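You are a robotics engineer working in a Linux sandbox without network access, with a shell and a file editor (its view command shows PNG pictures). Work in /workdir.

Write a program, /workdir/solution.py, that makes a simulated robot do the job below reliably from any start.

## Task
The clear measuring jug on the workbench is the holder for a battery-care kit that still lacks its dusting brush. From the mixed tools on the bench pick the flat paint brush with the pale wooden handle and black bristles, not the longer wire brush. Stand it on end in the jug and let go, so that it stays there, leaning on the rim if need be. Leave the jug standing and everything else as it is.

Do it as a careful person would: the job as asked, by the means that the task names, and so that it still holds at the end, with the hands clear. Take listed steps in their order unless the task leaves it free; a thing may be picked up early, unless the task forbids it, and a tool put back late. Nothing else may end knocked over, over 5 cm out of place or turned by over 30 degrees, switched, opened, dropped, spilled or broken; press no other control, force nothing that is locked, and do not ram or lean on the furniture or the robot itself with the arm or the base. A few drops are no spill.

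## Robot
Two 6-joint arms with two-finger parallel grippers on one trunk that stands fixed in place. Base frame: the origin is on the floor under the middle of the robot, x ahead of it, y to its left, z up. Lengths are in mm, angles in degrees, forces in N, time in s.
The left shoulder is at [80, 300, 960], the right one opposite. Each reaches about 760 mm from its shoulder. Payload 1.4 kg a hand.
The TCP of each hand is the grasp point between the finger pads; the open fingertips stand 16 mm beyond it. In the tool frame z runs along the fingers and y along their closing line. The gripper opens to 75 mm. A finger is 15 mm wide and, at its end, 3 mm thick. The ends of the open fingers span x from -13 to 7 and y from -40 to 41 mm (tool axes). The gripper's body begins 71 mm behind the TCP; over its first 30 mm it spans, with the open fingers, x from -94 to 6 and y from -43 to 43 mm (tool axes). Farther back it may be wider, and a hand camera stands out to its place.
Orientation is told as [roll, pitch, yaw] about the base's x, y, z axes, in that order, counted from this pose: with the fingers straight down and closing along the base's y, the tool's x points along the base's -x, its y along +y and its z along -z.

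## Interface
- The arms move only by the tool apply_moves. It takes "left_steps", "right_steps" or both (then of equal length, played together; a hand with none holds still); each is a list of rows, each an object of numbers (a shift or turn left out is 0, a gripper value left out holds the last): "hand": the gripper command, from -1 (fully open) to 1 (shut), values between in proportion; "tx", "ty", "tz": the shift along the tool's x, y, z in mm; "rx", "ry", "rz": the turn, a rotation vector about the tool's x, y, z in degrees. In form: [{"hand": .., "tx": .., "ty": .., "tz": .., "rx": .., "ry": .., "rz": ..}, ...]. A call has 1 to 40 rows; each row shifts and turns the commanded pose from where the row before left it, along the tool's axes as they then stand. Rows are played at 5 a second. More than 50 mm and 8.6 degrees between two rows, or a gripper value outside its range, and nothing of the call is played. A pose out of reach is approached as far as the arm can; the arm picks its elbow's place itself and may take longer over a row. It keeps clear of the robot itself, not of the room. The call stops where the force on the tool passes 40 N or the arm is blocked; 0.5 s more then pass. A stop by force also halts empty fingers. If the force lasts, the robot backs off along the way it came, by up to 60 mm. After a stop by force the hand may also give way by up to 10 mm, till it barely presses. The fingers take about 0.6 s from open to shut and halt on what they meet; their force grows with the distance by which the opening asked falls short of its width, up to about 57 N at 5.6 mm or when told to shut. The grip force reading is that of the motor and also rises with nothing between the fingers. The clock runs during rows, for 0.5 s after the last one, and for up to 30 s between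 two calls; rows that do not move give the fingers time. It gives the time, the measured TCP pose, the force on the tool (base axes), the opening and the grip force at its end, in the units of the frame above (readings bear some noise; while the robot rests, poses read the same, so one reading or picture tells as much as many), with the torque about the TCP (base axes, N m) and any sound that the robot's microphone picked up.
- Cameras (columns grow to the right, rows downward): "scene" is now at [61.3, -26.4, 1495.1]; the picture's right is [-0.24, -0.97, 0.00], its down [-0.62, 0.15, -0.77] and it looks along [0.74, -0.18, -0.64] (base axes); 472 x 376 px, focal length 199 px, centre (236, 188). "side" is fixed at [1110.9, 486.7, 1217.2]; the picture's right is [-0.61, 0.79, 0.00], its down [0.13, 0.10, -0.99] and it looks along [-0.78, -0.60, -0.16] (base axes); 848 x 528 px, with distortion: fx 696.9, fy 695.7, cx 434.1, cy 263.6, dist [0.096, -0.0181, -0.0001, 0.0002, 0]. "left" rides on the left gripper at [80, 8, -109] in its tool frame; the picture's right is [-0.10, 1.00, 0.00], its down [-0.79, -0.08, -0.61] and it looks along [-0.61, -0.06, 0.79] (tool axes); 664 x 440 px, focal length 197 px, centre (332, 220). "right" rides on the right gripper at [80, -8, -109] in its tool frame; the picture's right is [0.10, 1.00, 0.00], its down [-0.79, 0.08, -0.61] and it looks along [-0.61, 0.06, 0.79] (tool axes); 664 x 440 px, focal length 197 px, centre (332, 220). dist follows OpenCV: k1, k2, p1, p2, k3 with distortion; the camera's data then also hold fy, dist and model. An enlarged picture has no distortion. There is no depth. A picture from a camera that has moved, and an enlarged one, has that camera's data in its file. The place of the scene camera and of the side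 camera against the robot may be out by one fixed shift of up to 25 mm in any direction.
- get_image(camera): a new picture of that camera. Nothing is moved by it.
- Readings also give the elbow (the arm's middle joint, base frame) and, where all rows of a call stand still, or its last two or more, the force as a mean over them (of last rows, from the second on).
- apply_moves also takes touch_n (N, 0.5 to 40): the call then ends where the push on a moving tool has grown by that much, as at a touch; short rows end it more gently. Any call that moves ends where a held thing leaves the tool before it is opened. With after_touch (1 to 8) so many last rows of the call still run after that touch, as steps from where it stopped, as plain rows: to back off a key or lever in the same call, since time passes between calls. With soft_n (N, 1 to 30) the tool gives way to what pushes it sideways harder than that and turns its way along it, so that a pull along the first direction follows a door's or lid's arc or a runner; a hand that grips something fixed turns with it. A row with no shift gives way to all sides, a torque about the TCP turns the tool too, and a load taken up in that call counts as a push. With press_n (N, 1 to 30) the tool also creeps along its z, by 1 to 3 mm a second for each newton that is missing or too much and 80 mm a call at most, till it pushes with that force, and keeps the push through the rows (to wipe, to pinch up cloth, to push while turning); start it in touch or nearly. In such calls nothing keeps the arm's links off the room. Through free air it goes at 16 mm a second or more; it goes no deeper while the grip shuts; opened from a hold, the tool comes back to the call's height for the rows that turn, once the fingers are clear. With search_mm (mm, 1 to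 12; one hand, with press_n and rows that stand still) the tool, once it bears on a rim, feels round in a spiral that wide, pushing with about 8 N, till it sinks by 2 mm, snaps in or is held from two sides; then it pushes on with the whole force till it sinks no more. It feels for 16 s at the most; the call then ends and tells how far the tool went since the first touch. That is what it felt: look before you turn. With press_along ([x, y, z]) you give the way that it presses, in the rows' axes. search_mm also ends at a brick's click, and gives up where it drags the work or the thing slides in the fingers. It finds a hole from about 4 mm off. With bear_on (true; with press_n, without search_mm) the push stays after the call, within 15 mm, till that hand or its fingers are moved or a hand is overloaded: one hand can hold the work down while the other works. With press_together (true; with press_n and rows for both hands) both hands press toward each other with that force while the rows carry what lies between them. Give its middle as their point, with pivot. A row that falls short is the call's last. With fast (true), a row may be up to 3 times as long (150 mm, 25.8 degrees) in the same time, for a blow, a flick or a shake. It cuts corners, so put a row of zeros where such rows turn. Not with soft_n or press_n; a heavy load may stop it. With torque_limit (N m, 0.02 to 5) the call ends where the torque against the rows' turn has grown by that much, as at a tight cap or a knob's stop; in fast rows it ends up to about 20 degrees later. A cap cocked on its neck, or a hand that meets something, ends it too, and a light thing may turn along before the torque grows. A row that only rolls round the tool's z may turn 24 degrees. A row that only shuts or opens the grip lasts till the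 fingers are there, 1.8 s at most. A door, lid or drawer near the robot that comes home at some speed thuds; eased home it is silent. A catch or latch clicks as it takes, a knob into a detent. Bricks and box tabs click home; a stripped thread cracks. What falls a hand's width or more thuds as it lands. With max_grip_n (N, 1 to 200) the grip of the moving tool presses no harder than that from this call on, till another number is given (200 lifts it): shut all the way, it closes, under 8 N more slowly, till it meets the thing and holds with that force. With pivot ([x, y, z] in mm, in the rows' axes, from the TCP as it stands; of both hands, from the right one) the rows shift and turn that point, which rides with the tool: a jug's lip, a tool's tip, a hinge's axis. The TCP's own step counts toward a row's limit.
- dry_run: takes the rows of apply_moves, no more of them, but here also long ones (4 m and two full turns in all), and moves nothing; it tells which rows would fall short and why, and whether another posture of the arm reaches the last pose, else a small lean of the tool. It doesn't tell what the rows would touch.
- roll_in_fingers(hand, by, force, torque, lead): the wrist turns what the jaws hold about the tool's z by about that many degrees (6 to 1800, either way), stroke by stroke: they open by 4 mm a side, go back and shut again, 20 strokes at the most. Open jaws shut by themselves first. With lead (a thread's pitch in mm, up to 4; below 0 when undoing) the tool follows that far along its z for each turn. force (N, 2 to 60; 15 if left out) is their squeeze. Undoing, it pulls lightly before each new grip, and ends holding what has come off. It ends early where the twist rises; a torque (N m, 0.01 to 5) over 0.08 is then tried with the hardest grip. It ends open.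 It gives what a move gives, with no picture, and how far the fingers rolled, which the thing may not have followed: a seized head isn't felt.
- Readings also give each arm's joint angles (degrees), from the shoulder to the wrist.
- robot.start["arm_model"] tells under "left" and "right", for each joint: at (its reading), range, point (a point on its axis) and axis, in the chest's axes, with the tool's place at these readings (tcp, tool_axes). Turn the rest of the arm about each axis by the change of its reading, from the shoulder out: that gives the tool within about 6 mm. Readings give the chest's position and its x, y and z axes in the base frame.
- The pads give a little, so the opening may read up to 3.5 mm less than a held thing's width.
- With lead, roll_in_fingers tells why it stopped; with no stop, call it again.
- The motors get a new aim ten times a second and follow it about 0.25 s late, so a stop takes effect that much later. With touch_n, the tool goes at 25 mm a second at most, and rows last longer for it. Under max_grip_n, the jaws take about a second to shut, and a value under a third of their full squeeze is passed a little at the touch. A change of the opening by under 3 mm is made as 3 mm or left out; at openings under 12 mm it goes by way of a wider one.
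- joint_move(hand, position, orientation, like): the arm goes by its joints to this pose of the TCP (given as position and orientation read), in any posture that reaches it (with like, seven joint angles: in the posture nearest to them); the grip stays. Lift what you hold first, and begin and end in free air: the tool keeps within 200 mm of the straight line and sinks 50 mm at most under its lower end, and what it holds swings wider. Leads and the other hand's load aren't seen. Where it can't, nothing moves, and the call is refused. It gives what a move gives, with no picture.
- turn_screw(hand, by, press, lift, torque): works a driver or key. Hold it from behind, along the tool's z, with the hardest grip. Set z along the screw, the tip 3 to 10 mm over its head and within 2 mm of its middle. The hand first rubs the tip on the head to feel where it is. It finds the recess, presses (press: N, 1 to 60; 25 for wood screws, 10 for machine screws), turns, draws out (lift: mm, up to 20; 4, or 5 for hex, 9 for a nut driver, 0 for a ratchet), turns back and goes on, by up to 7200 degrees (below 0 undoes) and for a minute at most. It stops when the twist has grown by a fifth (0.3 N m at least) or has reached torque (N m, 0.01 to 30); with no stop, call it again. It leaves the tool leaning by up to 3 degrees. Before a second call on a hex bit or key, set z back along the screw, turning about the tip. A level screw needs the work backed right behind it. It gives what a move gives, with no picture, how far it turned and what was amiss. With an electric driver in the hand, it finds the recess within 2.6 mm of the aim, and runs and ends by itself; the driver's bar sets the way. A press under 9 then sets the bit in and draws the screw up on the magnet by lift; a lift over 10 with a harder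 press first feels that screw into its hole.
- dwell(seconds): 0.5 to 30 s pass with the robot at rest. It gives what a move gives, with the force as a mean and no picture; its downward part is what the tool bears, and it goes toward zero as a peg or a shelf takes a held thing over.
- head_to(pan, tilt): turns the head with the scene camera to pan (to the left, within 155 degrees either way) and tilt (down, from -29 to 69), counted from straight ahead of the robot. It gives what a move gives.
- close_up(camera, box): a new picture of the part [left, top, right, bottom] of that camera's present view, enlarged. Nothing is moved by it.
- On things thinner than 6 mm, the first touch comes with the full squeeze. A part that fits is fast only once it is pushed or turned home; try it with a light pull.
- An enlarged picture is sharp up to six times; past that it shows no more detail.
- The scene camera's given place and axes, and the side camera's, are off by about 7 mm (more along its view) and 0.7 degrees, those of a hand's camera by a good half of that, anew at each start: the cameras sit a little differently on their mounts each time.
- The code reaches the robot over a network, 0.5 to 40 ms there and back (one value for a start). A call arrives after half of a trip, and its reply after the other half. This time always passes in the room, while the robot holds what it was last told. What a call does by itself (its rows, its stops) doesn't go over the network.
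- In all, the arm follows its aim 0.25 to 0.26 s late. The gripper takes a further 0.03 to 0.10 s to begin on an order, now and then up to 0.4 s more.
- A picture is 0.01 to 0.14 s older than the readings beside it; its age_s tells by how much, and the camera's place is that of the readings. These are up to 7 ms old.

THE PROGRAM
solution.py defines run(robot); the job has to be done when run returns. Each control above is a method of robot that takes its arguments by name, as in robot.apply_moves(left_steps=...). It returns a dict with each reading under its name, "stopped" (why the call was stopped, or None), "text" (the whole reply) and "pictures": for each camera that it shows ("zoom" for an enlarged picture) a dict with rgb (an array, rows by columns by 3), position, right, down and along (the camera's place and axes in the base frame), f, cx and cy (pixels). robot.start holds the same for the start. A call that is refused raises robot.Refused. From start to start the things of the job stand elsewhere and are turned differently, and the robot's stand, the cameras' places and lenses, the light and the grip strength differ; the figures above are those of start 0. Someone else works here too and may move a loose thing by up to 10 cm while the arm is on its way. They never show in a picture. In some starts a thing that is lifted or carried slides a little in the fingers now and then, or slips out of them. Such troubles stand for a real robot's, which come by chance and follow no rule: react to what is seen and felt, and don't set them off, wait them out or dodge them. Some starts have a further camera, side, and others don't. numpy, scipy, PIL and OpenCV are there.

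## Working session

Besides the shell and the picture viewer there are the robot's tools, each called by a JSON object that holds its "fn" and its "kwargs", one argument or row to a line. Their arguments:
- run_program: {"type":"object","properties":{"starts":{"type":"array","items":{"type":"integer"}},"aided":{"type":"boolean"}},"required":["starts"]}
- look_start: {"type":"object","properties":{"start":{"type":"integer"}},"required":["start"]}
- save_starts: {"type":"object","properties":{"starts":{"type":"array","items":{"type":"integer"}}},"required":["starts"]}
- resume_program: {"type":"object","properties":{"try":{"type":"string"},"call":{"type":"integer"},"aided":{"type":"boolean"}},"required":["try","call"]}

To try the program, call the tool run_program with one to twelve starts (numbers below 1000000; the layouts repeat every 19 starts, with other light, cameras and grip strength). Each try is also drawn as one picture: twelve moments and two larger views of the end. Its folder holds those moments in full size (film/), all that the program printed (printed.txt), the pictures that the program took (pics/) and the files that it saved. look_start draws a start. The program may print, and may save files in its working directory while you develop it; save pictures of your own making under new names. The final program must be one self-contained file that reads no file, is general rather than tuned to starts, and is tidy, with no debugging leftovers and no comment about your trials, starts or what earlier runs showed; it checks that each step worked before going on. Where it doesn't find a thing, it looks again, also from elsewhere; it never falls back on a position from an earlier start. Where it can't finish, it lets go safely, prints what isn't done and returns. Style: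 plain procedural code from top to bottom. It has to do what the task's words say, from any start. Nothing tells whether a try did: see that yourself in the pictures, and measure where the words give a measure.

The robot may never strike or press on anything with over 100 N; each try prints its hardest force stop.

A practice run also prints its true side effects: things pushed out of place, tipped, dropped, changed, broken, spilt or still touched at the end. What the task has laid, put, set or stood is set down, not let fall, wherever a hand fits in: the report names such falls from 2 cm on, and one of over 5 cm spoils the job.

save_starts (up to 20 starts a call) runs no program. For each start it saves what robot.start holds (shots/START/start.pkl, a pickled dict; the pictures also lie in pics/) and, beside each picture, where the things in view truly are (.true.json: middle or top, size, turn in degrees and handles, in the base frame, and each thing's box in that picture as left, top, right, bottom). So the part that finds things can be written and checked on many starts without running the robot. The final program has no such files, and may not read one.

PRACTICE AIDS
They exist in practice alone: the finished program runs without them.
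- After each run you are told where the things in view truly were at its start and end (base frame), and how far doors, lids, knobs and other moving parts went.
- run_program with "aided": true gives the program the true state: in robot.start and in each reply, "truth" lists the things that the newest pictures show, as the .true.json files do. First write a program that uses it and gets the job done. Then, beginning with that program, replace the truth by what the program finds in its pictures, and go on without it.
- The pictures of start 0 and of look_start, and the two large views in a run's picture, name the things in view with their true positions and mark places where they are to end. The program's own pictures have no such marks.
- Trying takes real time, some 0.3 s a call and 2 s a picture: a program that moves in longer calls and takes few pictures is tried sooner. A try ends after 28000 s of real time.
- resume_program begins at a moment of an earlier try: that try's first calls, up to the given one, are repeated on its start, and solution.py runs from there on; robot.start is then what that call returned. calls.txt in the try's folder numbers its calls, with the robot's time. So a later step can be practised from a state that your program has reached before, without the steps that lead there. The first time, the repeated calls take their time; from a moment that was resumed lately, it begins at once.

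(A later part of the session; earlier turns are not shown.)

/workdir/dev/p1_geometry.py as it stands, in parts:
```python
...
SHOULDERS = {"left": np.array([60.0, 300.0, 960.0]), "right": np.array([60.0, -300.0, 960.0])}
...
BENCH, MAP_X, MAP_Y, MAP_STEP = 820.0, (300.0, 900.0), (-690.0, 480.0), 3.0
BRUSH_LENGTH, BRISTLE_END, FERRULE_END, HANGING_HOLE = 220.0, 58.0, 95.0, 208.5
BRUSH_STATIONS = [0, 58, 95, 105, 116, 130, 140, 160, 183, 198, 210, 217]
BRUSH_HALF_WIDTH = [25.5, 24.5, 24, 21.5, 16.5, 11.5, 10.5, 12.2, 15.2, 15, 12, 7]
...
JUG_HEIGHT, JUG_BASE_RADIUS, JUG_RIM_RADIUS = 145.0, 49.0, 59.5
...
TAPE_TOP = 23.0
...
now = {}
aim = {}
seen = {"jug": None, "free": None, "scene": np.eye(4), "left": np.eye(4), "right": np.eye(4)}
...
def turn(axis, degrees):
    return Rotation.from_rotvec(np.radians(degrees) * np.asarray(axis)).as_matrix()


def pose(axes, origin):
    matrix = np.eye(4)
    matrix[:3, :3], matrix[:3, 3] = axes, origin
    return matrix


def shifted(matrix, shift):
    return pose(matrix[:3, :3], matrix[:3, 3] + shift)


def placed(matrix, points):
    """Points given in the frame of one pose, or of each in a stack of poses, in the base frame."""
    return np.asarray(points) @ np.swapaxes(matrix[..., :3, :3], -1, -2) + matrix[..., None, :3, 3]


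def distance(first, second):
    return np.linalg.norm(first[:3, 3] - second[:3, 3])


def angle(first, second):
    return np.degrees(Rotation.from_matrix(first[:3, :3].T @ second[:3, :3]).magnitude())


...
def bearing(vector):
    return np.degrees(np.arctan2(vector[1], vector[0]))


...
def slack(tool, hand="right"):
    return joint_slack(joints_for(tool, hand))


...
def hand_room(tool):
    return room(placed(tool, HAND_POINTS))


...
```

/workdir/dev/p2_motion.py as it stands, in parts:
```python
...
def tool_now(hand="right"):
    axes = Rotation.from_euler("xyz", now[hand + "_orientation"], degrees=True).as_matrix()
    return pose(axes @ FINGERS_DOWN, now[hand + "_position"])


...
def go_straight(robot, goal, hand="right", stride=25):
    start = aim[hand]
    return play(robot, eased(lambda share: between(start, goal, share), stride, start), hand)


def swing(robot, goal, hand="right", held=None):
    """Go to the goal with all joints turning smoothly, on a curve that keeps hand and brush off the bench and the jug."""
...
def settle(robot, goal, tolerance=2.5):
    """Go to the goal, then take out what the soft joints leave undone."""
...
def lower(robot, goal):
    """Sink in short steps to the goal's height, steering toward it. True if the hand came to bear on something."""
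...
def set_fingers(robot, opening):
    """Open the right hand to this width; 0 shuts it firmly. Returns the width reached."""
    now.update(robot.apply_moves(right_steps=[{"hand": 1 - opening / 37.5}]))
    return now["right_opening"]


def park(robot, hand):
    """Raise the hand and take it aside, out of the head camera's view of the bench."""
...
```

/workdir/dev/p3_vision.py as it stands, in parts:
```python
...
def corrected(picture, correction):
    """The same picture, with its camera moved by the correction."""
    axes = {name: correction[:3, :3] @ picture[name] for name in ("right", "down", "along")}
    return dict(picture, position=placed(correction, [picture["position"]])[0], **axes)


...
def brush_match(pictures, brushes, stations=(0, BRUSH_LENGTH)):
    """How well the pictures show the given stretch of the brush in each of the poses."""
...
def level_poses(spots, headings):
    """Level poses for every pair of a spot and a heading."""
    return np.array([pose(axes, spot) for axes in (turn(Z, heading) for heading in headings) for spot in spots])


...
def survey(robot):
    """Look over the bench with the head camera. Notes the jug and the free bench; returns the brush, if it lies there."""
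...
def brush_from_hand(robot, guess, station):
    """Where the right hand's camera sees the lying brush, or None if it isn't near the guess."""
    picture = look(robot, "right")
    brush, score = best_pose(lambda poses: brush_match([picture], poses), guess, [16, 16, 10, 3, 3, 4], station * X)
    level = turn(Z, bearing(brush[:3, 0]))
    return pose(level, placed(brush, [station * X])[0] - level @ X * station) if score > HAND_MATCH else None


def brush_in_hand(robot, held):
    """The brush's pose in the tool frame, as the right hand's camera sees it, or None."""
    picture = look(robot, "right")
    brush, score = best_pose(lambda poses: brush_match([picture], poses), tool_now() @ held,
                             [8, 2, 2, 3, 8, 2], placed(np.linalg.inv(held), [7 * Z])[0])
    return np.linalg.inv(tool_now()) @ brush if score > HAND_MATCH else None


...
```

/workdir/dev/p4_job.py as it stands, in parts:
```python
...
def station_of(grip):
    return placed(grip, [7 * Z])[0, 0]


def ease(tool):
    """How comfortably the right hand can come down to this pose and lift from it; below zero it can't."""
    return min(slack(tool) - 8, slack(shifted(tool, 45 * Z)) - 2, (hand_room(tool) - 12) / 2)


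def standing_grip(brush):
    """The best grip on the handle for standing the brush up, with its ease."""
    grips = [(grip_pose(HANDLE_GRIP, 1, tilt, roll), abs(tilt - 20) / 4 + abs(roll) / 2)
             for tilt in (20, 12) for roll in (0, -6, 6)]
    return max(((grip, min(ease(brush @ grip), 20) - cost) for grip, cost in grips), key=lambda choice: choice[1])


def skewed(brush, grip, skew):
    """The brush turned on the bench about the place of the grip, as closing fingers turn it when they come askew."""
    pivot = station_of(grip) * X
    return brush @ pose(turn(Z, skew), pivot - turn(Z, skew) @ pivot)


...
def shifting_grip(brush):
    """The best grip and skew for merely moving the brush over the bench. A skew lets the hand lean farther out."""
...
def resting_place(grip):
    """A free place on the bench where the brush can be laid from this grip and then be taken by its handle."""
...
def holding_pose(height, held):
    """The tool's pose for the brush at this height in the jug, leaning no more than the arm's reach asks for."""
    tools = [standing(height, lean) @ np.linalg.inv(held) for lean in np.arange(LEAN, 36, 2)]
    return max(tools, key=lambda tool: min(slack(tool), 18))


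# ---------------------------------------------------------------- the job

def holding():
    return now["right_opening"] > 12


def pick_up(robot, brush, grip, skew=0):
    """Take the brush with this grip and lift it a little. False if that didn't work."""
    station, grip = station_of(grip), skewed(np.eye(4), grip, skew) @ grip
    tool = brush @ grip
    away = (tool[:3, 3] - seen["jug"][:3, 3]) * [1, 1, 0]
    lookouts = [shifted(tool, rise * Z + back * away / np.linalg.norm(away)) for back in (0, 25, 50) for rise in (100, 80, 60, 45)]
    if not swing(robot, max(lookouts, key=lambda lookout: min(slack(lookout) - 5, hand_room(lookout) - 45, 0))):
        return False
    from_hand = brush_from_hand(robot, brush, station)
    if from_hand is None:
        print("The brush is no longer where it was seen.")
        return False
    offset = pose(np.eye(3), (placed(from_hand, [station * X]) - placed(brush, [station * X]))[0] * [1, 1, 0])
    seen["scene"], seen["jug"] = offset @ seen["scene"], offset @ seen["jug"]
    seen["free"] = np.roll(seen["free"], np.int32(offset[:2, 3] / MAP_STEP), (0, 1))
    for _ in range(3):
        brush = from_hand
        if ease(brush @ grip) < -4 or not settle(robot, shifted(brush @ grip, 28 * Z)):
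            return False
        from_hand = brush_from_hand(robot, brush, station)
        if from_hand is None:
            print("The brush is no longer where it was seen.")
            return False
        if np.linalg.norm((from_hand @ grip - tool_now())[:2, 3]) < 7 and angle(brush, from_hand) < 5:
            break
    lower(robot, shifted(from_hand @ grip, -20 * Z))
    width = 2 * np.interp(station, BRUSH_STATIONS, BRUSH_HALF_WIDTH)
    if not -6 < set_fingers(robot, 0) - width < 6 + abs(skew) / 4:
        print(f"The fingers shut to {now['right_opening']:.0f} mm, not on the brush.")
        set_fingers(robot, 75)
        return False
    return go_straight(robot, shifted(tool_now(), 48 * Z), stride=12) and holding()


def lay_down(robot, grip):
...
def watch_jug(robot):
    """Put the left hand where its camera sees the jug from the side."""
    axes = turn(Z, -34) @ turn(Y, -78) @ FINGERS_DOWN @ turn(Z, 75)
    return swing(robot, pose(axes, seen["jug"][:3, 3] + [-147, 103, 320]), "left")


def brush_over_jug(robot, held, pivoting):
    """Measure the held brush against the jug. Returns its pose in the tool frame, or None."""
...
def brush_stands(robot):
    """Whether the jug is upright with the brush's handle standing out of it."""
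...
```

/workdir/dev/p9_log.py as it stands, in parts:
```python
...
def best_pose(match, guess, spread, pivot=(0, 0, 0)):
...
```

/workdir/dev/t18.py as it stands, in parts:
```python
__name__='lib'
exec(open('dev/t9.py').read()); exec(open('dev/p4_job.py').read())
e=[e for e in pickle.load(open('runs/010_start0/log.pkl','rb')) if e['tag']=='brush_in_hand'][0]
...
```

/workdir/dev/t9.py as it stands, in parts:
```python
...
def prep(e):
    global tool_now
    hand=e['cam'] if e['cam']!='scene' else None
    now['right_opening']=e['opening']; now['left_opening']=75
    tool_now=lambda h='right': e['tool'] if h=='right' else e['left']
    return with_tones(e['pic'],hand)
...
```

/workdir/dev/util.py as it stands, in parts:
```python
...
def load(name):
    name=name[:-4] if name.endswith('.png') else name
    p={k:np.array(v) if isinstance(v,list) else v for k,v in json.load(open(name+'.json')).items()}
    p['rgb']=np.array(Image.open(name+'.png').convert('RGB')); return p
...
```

```bash
cd /workdir; for d in runs/01[02]_*; do echo $d; grep -A1 " pick " $d/printed.txt | grep -v "^--" | cut -c1-110; done; ls shots | tr '\n' ' '; cat dev/t13.py | head -40; cat dev/util.py
```

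```text
runs/010_start0
runs/010_start2
runs/010_start4
runs/012_start0
  9 pick [ 592. -193.] -10 s 78 z [20.  0.] skew 0 ease 30 fits ['0.63', '0.82', '0.69']
 16 from_hand 0.74 d[ 0  2 -4  1 -3 -3]
 29 pick [ 597. -301.] 15 s 78 z [20.  0.] skew 0 ease 34 fits ['0.63', '0.82', '0.76']
 35 from_hand 0.75 d[-2 -1 -3  0 -4 -3]
 80 pick [ 539. -351.] 94 s 176 z [-20.  -6.] skew 0 ease 22 fits ['0.63', '0.82', '0.71']
 86 from_hand 0.77 d[ 4  5 -5  2  3 -2]
runs/012_start11
  9 pick [ 561. -103.] 90 s 78 z [29. -4.] skew 0 ease 22 fits ['0.66', '0.82', '0.76']
 18 from_hand 0.74 d[-4  3 -3  0  1  2]
 31 pick [474. -57.] 90 s 78 z [15.  0.] skew 0 ease 23 fits ['0.67', '0.82', '0.76']
 40 from_hand 0.69 d[ 0  1 -3  0  1  2]
 86 pick [ 476. -311.] 87 s 176 z [-20.  -6.] skew 0 ease 21 fits ['0.67', '0.82', '0.75']
 92 from_hand 0.78 d[-1  3  3  1  2  2]
runs/012_start3
  9 pick [ 599. -265.] 163 s 78 z [-29.   0.] skew 0 ease 22 fits ['0.61', '0.78', '0.69']
 16 from_hand 0.72 d[ 15 -16  10  -1  -4   1]
 69 pick [ 532. -259.] -106 s 176 z [-20.   0.] skew 0 ease 20 fits ['0.62', '0.79', '0.78']
 74 from_hand 0.71 d[ 4  9  6 -1  1  1]
runs/012_start4
 19 pick [ 575. -245.] -98 s 176 z [-20.   6.] skew 0 ease 20 fits ['0.62', '0.77', '0.72']
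 23 from_hand 0.72 d[-14   2  14   1   3   1]
runs/012_start6
  9 pick [511. -89.] -20 s 78 z [ 0. 10.] skew 0 ease 16 fits ['0.66', '0.81', '0.77']
 16 from_hand 0.77 d[-8  6 -2  1  2 -1]
 27 pick [ 483. -134.] -20 s 78 z [10.  0.] skew 0 ease 27 fits ['0.67', '0.81', '0.74']
 35 from_hand 0.73 d[ 1 -2 -8  1  3 -1]
 78 pick [ 467. -262.] -89 s 176 z [-12.   0.] skew 0 ease 20 fits ['0.67', '0.81', '0.75']
 82 from_hand 0.65 d[ 2  5  5  1  3 -2]
0 1 10 11 12 13 14 15 16 17 18 19 2 3 4 5 6 7 8 9 __name__='lib'
exec(open('dev/t9.py').read())
import json
ims=[]
def tb(truth):
    b=[t for t in truth if t['name']=='paint brush'][0]; c=np.array(b['centre']); return pose(turn(Z,bearing(np.array(b['handles'][0])-c)),c)@pose(np.eye(3),-110*X)
def test(name,p,truth):
    t=time.time(); J,sj=spot_jug(p); JT=true_jug(truth); off=np.array([0,0,BENCH-J[2,3]]); p=corrected(p,pose(np.eye(3),off)); B,sb=spot_brush(p); BT=tb(truth)
    print(name,'jug %.2f'%sj,J[:3,3]-JT[:3,3],'%.0f'%angle(J,JT),'brush %.2f'%sb,B[:3,3]-BT[:3,3],'%.0f'%angle(B,BT),'%.1fs'%(time.time()-t))
    return p,B
for s in (1,5,13):
    for e in pickle.load(open(f'runs/009_start{s}/log.pkl','rb')):
        if e['tag']=='wide':
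            p,B=test(s,prep(e),e['truth']); F=free_bench(p,B); ims.append(np.dstack([np.uint8(np.clip(F*3+(F>0)*60,0,255))[::-1,::-1]]*3))
for s in range(20):
    st=pickle.load(open(f'shots/{s}/start.pkl','rb')); f=glob.glob(f'shots/{s}/**/*scene.true.json',recursive=True)[0]; T=json.load(open(f)); T=T if isinstance(T,list) else T.get('things',T)
    test(s,with_tones(st['pictures']['scene']),T)
montage(ims,3)
import numpy as np, json, cv2
from PIL import Image
def load(name):
    name=name[:-4] if name.endswith('.png') else name
    p={k:np.array(v) if isinstance(v,list) else v for k,v in json.load(open(name+'.json')).items()}
    p['rgb']=np.array(Image.open(name+'.png').convert('RGB')); return p
def proj(p,X):
    d=np.array(X,float)-p['position']; z=d@p['along']
    return np.stack([p['cx']+p['f']*(d@p['right'])/z,p['cy']+p['f']*(d@p['down'])/z],-1)
def montage(ims,cols,name='m.png',scale=1):
    ims=[Image.open(i).convert('RGB') if isinstance(i,str) else Image.fromarray(i) for i in ims]
    if scale!=1: ims=[i.resize((int(i.width*scale),int(i.height*scale)),Image.BICUBIC) for i in ims]
    w=max(i.width for i in ims);h=max(i.height for i in ims)
    W=Image.new('RGB',(w*cols,h*((len(ims)+cols-1)//cols)))
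    for s,i in enumerate(ims): W.paste(i,(w*(s%cols),h*(s//cols)))
    W.save(name)
```

```bash
cd /workdir; python - <<'E'
import json,glob,numpy as np
for s in range(19):
    fs=glob.glob(f'shots/{s}/**/*scene.true.json',recursive=True)+glob.glob(f'pics/*{s}*scene.true.json')[:0]
    if not fs: print(s,'none'); continue
    t=json.load(open(fs[0]))
    t=t if isinstance(t,list) else t.get('things',t)
    o=[]
    for x in t:
        if x['name'] in('paint brush','measuring jug') or 'tape' in x['name'] or 'wire' in x['name']: o.append('%s %s %s'%(x['name'][:10],[round(v) for v in x['centre']],x.get('yaw')))
    print(s,' | '.join(o))
E
```

```text
0 paint brus [578, -195, 828] 169.0 | measuring  [630, 135, 892] -90.0 | insulating [660, 300, 829] -90.0 | insulating [630, 150, 833] -90.0
1 paint brus [571, -119, 828] -8.0 | measuring  [580, 85, 892] -90.0 | insulating [610, 250, 829] -90.0 | insulating [580, 100, 833] -90.0
2 paint brus [529, -140, 828] -161.0 | measuring  [530, 35, 892] -90.0 | insulating [560, 200, 829] -90.0 | insulating [530, 50, 833] -90.0
3 paint brus [595, -251, 828] -18.0 | measuring  [630, 85, 892] -90.0 | insulating [660, 250, 829] -90.0 | insulating [630, 100, 833] -90.0
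4 paint brus [577, -230, 828] 82.0 | measuring  [580, 85, 892] -90.0 | insulating [610, 250, 829] -90.0 | insulating [580, 100, 833] -90.0
5 paint brus [639, -196, 828] -130.0 | measuring  [630, 85, 892] -90.0 | insulating [660, 250, 829] -90.0 | insulating [630, 100, 833] -90.0
6 paint brus [505, -90, 828] 159.0 | measuring  [530, 85, 892] -90.0 | insulating [560, 250, 829] -90.0 | insulating [530, 100, 833] -90.0
7 paint brus [502, -110, 828] -178.0 | measuring  [530, 135, 892] -90.0 | insulating [560, 300, 829] -90.0 | insulating [530, 150, 833] -90.0
8 paint brus [508, -260, 828] 166.0 | measuring  [530, 35, 892] -90.0 | insulating [560, 200, 829] -90.0 | insulating [530, 50, 833] -90.0
9 paint brus [496, -259, 828] 54.0 | measuring  [580, 35, 892] -90.0 | insulating [610, 200, 829] -90.0 | insulating [580, 50, 833] -90.0
10 paint brus [570, -195, 828] -117.0 | measuring  [580, 85, 892] -90.0 | insulating [610, 250, 829] -90.0 | insulating [580, 100, 833] -90.0
11 paint brus [561, -103, 828] -90.0 | measuring  [580, 135, 892] -90.0 | insulating [610, 300, 829] -90.0 | insulating [580, 150, 833] -90.0
12 paint brus [540, -290, 828] -160.0 | measuring  [580, 35, 892] -90.0 | insulating [610, 200, 829] -90.0 | insulating [580, 50, 833] -90.0
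13 paint brus [572, -137, 828] -82.0 | measuring  [580, 85, 892] -90.0 | insulating [610, 250, 829] -90.0 | insulating [580, 100, 833] -90.0
14 paint brus [498, -135, 828] -55.0 | measuring  [580, 135, 892] -90.0 | insulating [610, 300, 829] -90.0 | insulating [580, 150, 833] -90.0
15 paint brus [560, -207, 828] -127.0 | measuring  [580, 85, 892] -90.0 | insulating [610, 250, 829] -90.0 | insulating [580, 100, 833] -90.0
16 paint brus [557, -177, 828] -113.0 | measuring  [630, 85, 892] -90.0 | insulating [660, 250, 829] -90.0 | insulating [630, 100, 833] -90.0
17 paint brus [500, -204, 828] -17.0 | measuring  [530, 135, 892] -90.0 | insulating [560, 300, 829] -90.0 | insulating [530, 150, 833] -90.0
18 paint brus [559, -168, 828] 71.0 | measuring  [580, 85, 892] -90.0 | insulating [610, 250, 829] -90.0 | insulating [580, 100, 833] -90.0
```

```bash
cd /workdir; for d in runs/01[02]_* runs/014*; do echo $d; grep -B2 -A2 "^release" $d/printed.txt | cut -c1-170; done; python - <<'E'
import json,glob
t=json.load(open(glob.glob('shots/0/**/*scene.true.json',recursive=True)[0])); t=t if isinstance(t,list) else t.get('things',t)
for x in t: print(x['name'],[round(v) for v in x.get('centre',x.get('top'))],x.get('size'))
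E
```

```text
runs/010_start0
runs/010_start2
118 over_jug 0.62 d[ 0 -1  0  1  0  0] foot[-13.  -1. 102.] ax[-14.   0.] jug ['0.59', '0.56'] TRUE foot[-14.  -4. 106.] ax[-14.   2.]
131 lower False [-0. -0.  0.]
release  TRUE foot[-13.  -2.  26.] ax[-14.   2.]
142 stands 0.78 d[ 12  -7 -12   2  -1   6] foot[  1. -21.  34.] ax[-21.   6.] jug ['0.72', '0.56'] TRUE foot[-15.  -4.  23.] ax[-16.   1.]
The brush stands in the jug.
runs/010_start4
runs/012_start0
127 over_jug 0.59 d[0 1 1 0 0 2] foot[-17.  -2. 107.] ax[-13.   2.] jug ['0.67', '0.64'] TRUE foot[-17.  -2. 109.] ax[-13.   2.]
137 lower False [ 1. -1.  0.]
release  TRUE foot[-14.  -3.  24.] ax[-14.   2.]
149 stands 0.77 d[-17   0  -1   2 -10   2] foot[36. -5. 12.] ax[-30.   2.] jug ['0.82', '0.63'] TRUE foot[36. -1.  5.] ax[-29.   2.]
The brush stands in the jug.
runs/012_start11
runs/012_start3
108 over_jug 0.62 d[-2  4  0 -1  0  1] foot[-14.   3. 109.] ax[-13.   1.] jug ['0.73', '0.62'] TRUE foot[-16.   5. 109.] ax[-12.  -0.]
119 lower False [ 1. -0.  0.]
release  TRUE foot[-13.  -0.  24.] ax[-13.  -0.]
130 stands 0.78 d[25 -4  1  6 -3  4] foot[  3. -14.  43.] ax[-23.   4.] jug ['0.74', '0.61'] TRUE foot[-13.  -1.  24.] ax[-17.  -0.]
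The brush stands in the jug.
runs/012_start4
 61 over_jug 0.63 d[-1 -2  2  2 -2  0] foot[-10.  -1. 107.] ax[-16.  -0.] jug ['0.64', '0.67'] TRUE foot[-11.  -3. 107.] ax[-16.  -0.]
 68 lower False [-0. -1.  1.]
release  TRUE foot[-15.  -5.  23.] ax[-13.   0.]
 78 stands 0.80 d[20 -6  0  3  0  5] foot[  1. -17.  36.] ax[-21.   5.] jug ['0.74', '0.67'] TRUE foot[-12.  -5.  24.] ax[-16.   0.]
The brush stands in the jug.
runs/012_start6
114 over_jug 0.66 d[-1 -2 -1  2  1 -1] foot[-13.   1. 107.] ax[-12.  -1.] jug ['0.68', '0.64'] TRUE foot[-13.  -0. 108.] ax[-13.  -1.]
121 lower False [-0.  0.  1.]
release  TRUE foot[-13.  -2.  24.] ax[-14.   0.]
132 stands 0.78 d[-19  -2   0  -1 -11   5] foot[ 37. -12.  11.] ax[-30.   5.] jug ['0.82', '0.64'] TRUE foot[37. -3.  5.] ax[-29.   2.]
The brush stands in the jug.
runs/014_start6
paint brush [578, -195, 828] [220.0, 51.0, 17.0]
measuring jug [630, 135, 892] [173.0, 120.0, 145.0]
cross screwdriver [520, 220, 835] [204.0, 34.0, 31.0]
insulating tape [660, 300, 829] [62.0, 62.0, 19.0]
insulating tape [630, 150, 833] [62.0, 62.0, 19.0]
right bench drawer [691, -337, 701] None
middle bench drawer [691, 230, 701] None
left red link clamp [765, 291, 827] [74.0, 30.0, 14.0]
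wing nut of the black inverter clamp [773, -299, 827] None
right red link clamp [765, -211, 827] [74.0, 30.0, 14.0]
wing nut of the right red link clamp [782, -241, 828] None
black inverter clamp [790, -329, 827] [74.0, 30.0, 14.0]
left black link clamp [835, 291, 827] [74.0, 30.0, 14.0]
```

View /workdir/runs/012_start3/film.png

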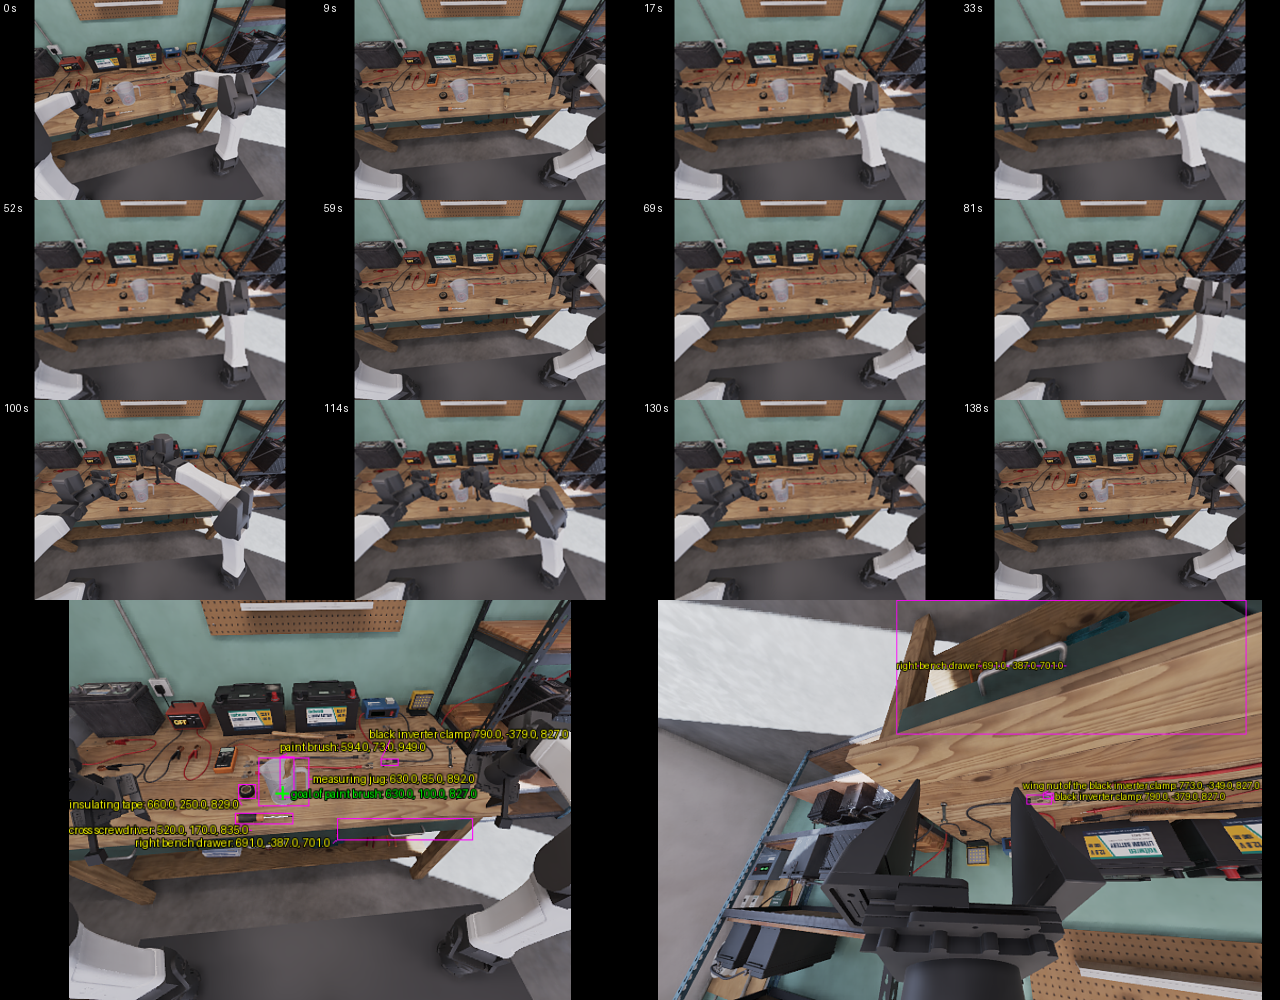

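```bash
cd /workdir; cat > dev/t19.py <<'E'
__name__='lib'
exec(open('dev/t9.py').read())
def standing_score(pictures,jug,lo=140):
    def match(poses): return brush_match(pictures, poses, (lo, BRUSH_LENGTH))
    on_rim = [pose(turn(Y, -90 - lean) @ turn(X, roll), [(JUG_HEIGHT - height) * np.tan(np.radians(lean)) - 51, 0, height])
              for height, lean in ((23,16),(23,23),(23,29),(5,22),(5,30)) for roll in range(0, 180, 30)]
    brushes = (level_poses([jug[:3, 3]], range(0, 360, 4))[:, None] @ on_rim).reshape(-1, 4, 4)
    return best_pose(match, brushes[np.argmax(match(brushes))], [8, 5, 5, 15, 3, 3], 150 * X)
ims=[]
for d in sorted(glob.glob('runs/01[0-4]_*')):
    try: L=pickle.load(open(d+'/log.pkl','rb'))
    except Exception: continue
    for i,e in enumerate(L):
        if e['tag']=='look_at_jug' and e['cam']=='left' and e['fits']:
            h=L[i-1]; jug=h['fits'][-1]['pose']; P=[prep(h),corrected(prep(e),jug@np.linalg.inv(e['fits'][0]['pose']))]
            t=time.time(); B,s=standing_score(P,jug); t=time.time()-t; B1,s1=standing_score(P[:1],jug); B2,s2=standing_score(P,jug,100)
            tb=[x for x in e['truth'] or [] if x['name']=='paint brush']
            print(d[5:],'%.0f'%e['time'],[f['who'][6:] for f in e['fits'][1:]],'both %.2f head %.2f long %.2f'%(s,s1,s2),(placed(B,[110*X])[0]-tb[0]['centre']).round() if tb else '', 'z',round(tb[0]['centre'][2]) if tb else '','%.1fs'%t)
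E
python dev/t19.py
```

```text
010_start0 94 ['over_jug'] both 0.45 head 0.53 long 0.38 [  38.   58. -171.] z 1109 0.9s
010_start0 96 ['over_jug'] both 0.60 head 0.56 long 0.46 [   8.   30. -158.] z 1111 0.9s
010_start0 98 ['over_jug'] both 0.58 head 0.56 long 0.46 [  23.   43. -127.] z 1067 0.9s
010_start0 101 ['over_jug'] both 0.52 head 0.55 long 0.40 [  33.   49. -133.] z 1085 0.9s
010_start0 103 ['over_jug'] both 0.47 head 0.52 long 0.38 [  50.   64. -154.] z 1091 0.8s
010_start2 105 ['over_jug'] both 0.59 head 0.59 long 0.45 [  20.  -16. -153.] z 1103 0.9s
010_start2 109 ['over_jug'] both 0.50 head 0.60 long 0.36 [  35.  -15. -156.] z 1093 0.9s
010_start2 113 ['over_jug'] both 0.52 head 0.61 long 0.39 [  25.  -17. -143.] z 1091 0.9s
010_start2 118 ['over_jug'] both 0.67 head 0.55 long 0.52 [-13.  19. -57.] z 1032 0.9s
010_start2 142 ['stands'] both 0.77 head 0.89 long 0.70 [ 5. -4.  6.] z 949 0.9s
012_start0 109 ['over_jug'] both 0.55 head 0.59 long 0.40 [  28.  -11. -146.] z 1088 0.9s
012_start0 113 ['over_jug'] both 0.57 head 0.57 long 0.43 [  25.  -17. -129.] z 1089 0.9s
012_start0 116 ['over_jug'] both 0.57 head 0.60 long 0.43 [  27.  -18. -142.] z 1090 0.9s
012_start0 120 ['over_jug'] both 0.58 head 0.57 long 0.43 [  26.  -15. -141.] z 1089 0.9s
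012_start0 123 ['over_jug'] both 0.56 head 0.57 long 0.42 [  27.  -17. -142.] z 1089 0.8s
012_start0 127 ['over_jug'] both 0.57 head 0.66 long 0.39 [ -4.  24. -72.] z 1036 0.9s
012_start0 149 ['stands'] both 0.77 head 0.90 long 0.63 [2. 3. 7.] z 919 0.9s
012_start11 115 ['over_jug'] both 0.58 head 0.56 long 0.47 [  37.  -27. -186.] z 1130 0.8s
012_start11 119 ['over_jug'] both 0.54 head 0.68 long 0.39 [  21.  -30. -142.] z 1091 0.9s
012_start11 122 ['over_jug'] both 0.78 head 0.85 long 0.73 [-10.  -5.   2.] z 942 0.8s
012_start3 100 ['over_jug'] both 0.60 head 0.59 long 0.48 [  46.  -12. -172.] z 1113 0.8s
012_start3 104 ['over_jug'] both 0.59 head 0.56 long 0.49 [  35.  -36. -144.] z 1092 0.8s
012_start3 108 ['over_jug'] both 0.48 head 0.53 long 0.37 [ 30. -22. -86.] z 1037 0.8s
012_start3 130 ['stands'] both 0.78 head 0.89 long 0.68 [2. 0. 4.] z 949 0.8s
012_start4 51 ['over_jug'] both 0.52 head 0.52 long 0.38 [   8.  -26. -168.] z 1109 0.8s
012_start4 54 ['over_jug'] both 0.57 head 0.54 long 0.44 [  30.  -17. -150.] z 1092 0.7s
012_start4 58 ['over_jug'] both 0.51 head 0.53 long 0.38 [  36.  -10. -147.] z 1090 0.7s
012_start4 61 ['over_jug'] both 0.61 head 0.61 long 0.38 [-17.  20. -61.] z 1033 0.7s
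012_start4 78 ['stands'] both 0.80 head 0.91 long 0.63 [3. 2. 9.] z 949 0.7s
012_start6 107 ['over_jug'] both 0.54 head 0.65 long 0.38 [  30.  -26. -171.] z 1115 0.8s
012_start6 109 ['over_jug'] both 0.57 head 0.56 long 0.42 [  26.  -16. -150.] z 1091 0.8s
012_start6 114 ['over_jug'] both 0.53 head 0.66 long 0.35 [ 43.  83. -96.] z 1035 0.8s
012_start6 132 ['stands'] both 0.75 head 0.87 long 0.67 [-2. -0. 15.] z 919 0.8s
```

```bash
cd /workdir; cp -r dev dev_backup1; python - <<'E'
import re
p='dev/p4_job.py'; s=open(p).read()
head=s[:s.index('# ---------------------------------------------------------------- the job')]
job='''# ---------------------------------------------------------------- the job

def holding():
    return now["right_opening"] > 12


def align_head(miss):
    """Shift all that the head camera has seen by what the hand's camera finds it to be off."""
    offset = pose(np.eye(3), miss * [1, 1, 0])
    seen["scene"], seen["jug"] = offset @ seen["scene"], offset @ seen["jug"]
    seen["free"] = np.roll(seen["free"], np.int32(miss[:2] / MAP_STEP), (0, 1))


def hover(robot, brush, grip, station):
    """Bring the open hand just over the grip, guided by its camera. Returns the brush as last seen, or None."""
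    tool = brush @ grip
    away = turn(Z, bearing(tool[:3, 3] - seen["jug"][:3, 3])) @ X
    lookouts = [shifted(tool, rise * Z + back * away) for back in (0, 25, 50) for rise in (100, 80, 60, 45)]
    if not swing(robot, max(lookouts, key=lambda lookout: min(slack(lookout) - 5, hand_room(lookout) - 45, 0))):
        return None
    from_hand = brush_from_hand(robot, brush, station)
    if from_hand is None:
        return None
    miss = (placed(from_hand, [station * X]) - placed(brush, [station * X]))[0]
    align_head(np.clip(miss, -25, 25))
    if abs(miss[:2]).max() > 30:
        return None
    for _ in range(3):
        brush = from_hand
        if ease(brush @ grip) < -4 or not settle(robot, shifted(brush @ grip, 28 * Z)):
            return None
        from_hand = brush_from_hand(robot, brush, station)
        if from_hand is None:
            return None
        off = np.linalg.norm((from_hand @ grip - tool_now())[:2, 3])
        if off < 7 and angle(brush, from_hand) < 5:
            break
    return from_hand if off < 12 else None


def pick_up(robot, brush, grip, skew=0):
    """Take the brush with this grip and lift it a little. Returns its pose in the tool frame, or None."""
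    station, approach = station_of(grip), skewed(np.eye(4), grip, skew) @ grip
    brush = hover(robot, brush, approach, station)
    if brush is None:
        print("The hand didn't find the brush where it was seen.")
        return None
    lower(robot, shifted(brush @ approach, -20 * Z))
    width = 2 * np.interp(station, BRUSH_STATIONS, BRUSH_HALF_WIDTH)
    if not -6 < set_fingers(robot, 0) - width < 6 + abs(skew) / 4:
        print(f"The fingers shut to {now['right_opening']:.0f} mm, not on the brush.")
        return None
    if not go_straight(robot, shifted(tool_now(), 48 * Z), stride=12) or not holding():
        return None
    return brush_in_hand(robot, np.linalg.inv(grip))


def lay_down(robot, held):
    """Lay the held brush flat on a free place."""
    grip = np.linalg.inv(held)
    tool = resting_place(grip) @ grip
    for _ in range(3):
        if holding() and swing(robot, shifted(tool, 45 * Z), held=held) and settle(robot, shifted(tool, 25 * Z)):
            break
    if holding():
        lower(robot, shifted(tool, -25 * Z))


def line_up(robot, held):
    """Bring the held brush upright over the jug's mouth. Returns its pose in the tool frame, or None."""
    if not swing(robot, holding_pose(JUG_HEIGHT + 50, held), held=held) or not holding():
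        return None
    held, pivoting = brush_in_hand(robot, held), 5
    for _ in range(6):
        held = brush_over_jug(robot, held, pivoting) if holding() else None
        if held is None:
            return None
        goal, pivoting = holding_pose(JUG_HEIGHT + 20, held), 2.5
        if slack(goal) < 0 or hand_room(holding_pose(TAPE_TOP, held)) < 5:
            return None
        if distance(tool_now() @ held, goal @ held) < 8 and angle(tool_now(), goal) < 6:
            return held
        settle(robot, goal)
    return None


def set_down(robot, held):
    """Lower the lined-up brush into the jug. True if its foot has come to rest there."""
    if not settle(robot, holding_pose(110, held)):
        return False
    for _ in range(3):
        inside = brush_over_jug(robot, held, 2)
        held = held if inside is None else inside
        if foot_height(held) > 65 and not (holding() and settle(robot, holding_pose(50, held))):
            return False
        if foot_height(held) > TAPE_TOP + 8 and holding():
            lower(robot, holding_pose(TAPE_TOP, held))
        if foot_height(held) <= TAPE_TOP + 8 or not holding():
            return holding()
    return False


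def let_go(robot):
    """Ease the fingers open, so that the brush settles against the rim, and draw them back."""
    for opening in (max(now["right_opening"] + 6, 36), 45, 75):
        set_fingers(robot, opening)
    go_straight(robot, shifted(aim["right"], 25 * Z - 100 * aim["right"][:3, 2]), stride=12)


def stand_in_jug(robot, held):
    """Stand the held brush in the jug and let go. If that fails, False, and the brush is back on the bench or was lost."""
    lined_up = line_up(robot, held)
    if lined_up is not None:
        rests = set_down(robot, lined_up)
        if rests or not holding():
            let_go(robot)
            return rests
        go_straight(robot, holding_pose(JUG_HEIGHT + 30, lined_up), stride=12)
    if holding():
        print("The brush couldn't be set into the jug from this grip.")
        lay_down(robot, brush_in_hand(robot, held))
    return False


def work(robot):
    """Try until the brush stands in the jug. Returns what kept it from that, or None."""
    for _ in range(14):
        set_fingers(robot, 75)
        park(robot, "right")
        park(robot, "left")
        brush = survey(robot)
        if seen["jug"] is None:
            return "the jug wasn't found"
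        if brush is None:
            if brush_stands(robot):
                return None
            brush = search_with_hands(robot)
        if brush is None:
            return "the paint brush is seen neither on the bench nor standing in the jug"
        grip, merit = standing_grip(brush)
        if merit < 2:
            grip, skew = shifting_grip(brush)
            if ease(skewed(brush, grip, skew) @ grip) < -4:
                return "the paint brush is out of reach"
            held = pick_up(robot, brush, grip, skew)
            if held is not None:
                lay_down(robot, held)
        elif watch_jug(robot):
            held = pick_up(robot, brush, grip)
            if held is not None and stand_in_jug(robot, held) and brush_stands(robot):
                return None
    return "every attempt failed"


def run(robot):
    now.update(robot.start)
    aim.update({hand: tool_now(hand) for hand in SHOULDERS})
    trouble = work(robot)
    set_fingers(robot, 75)
    park(robot, "right")
    park(robot, "left")
    print(f"Not done: {trouble}." if trouble else "The brush stands in the jug.")
'''
open(p,'w').write(head+job)
E
```

```text
(no output)
```

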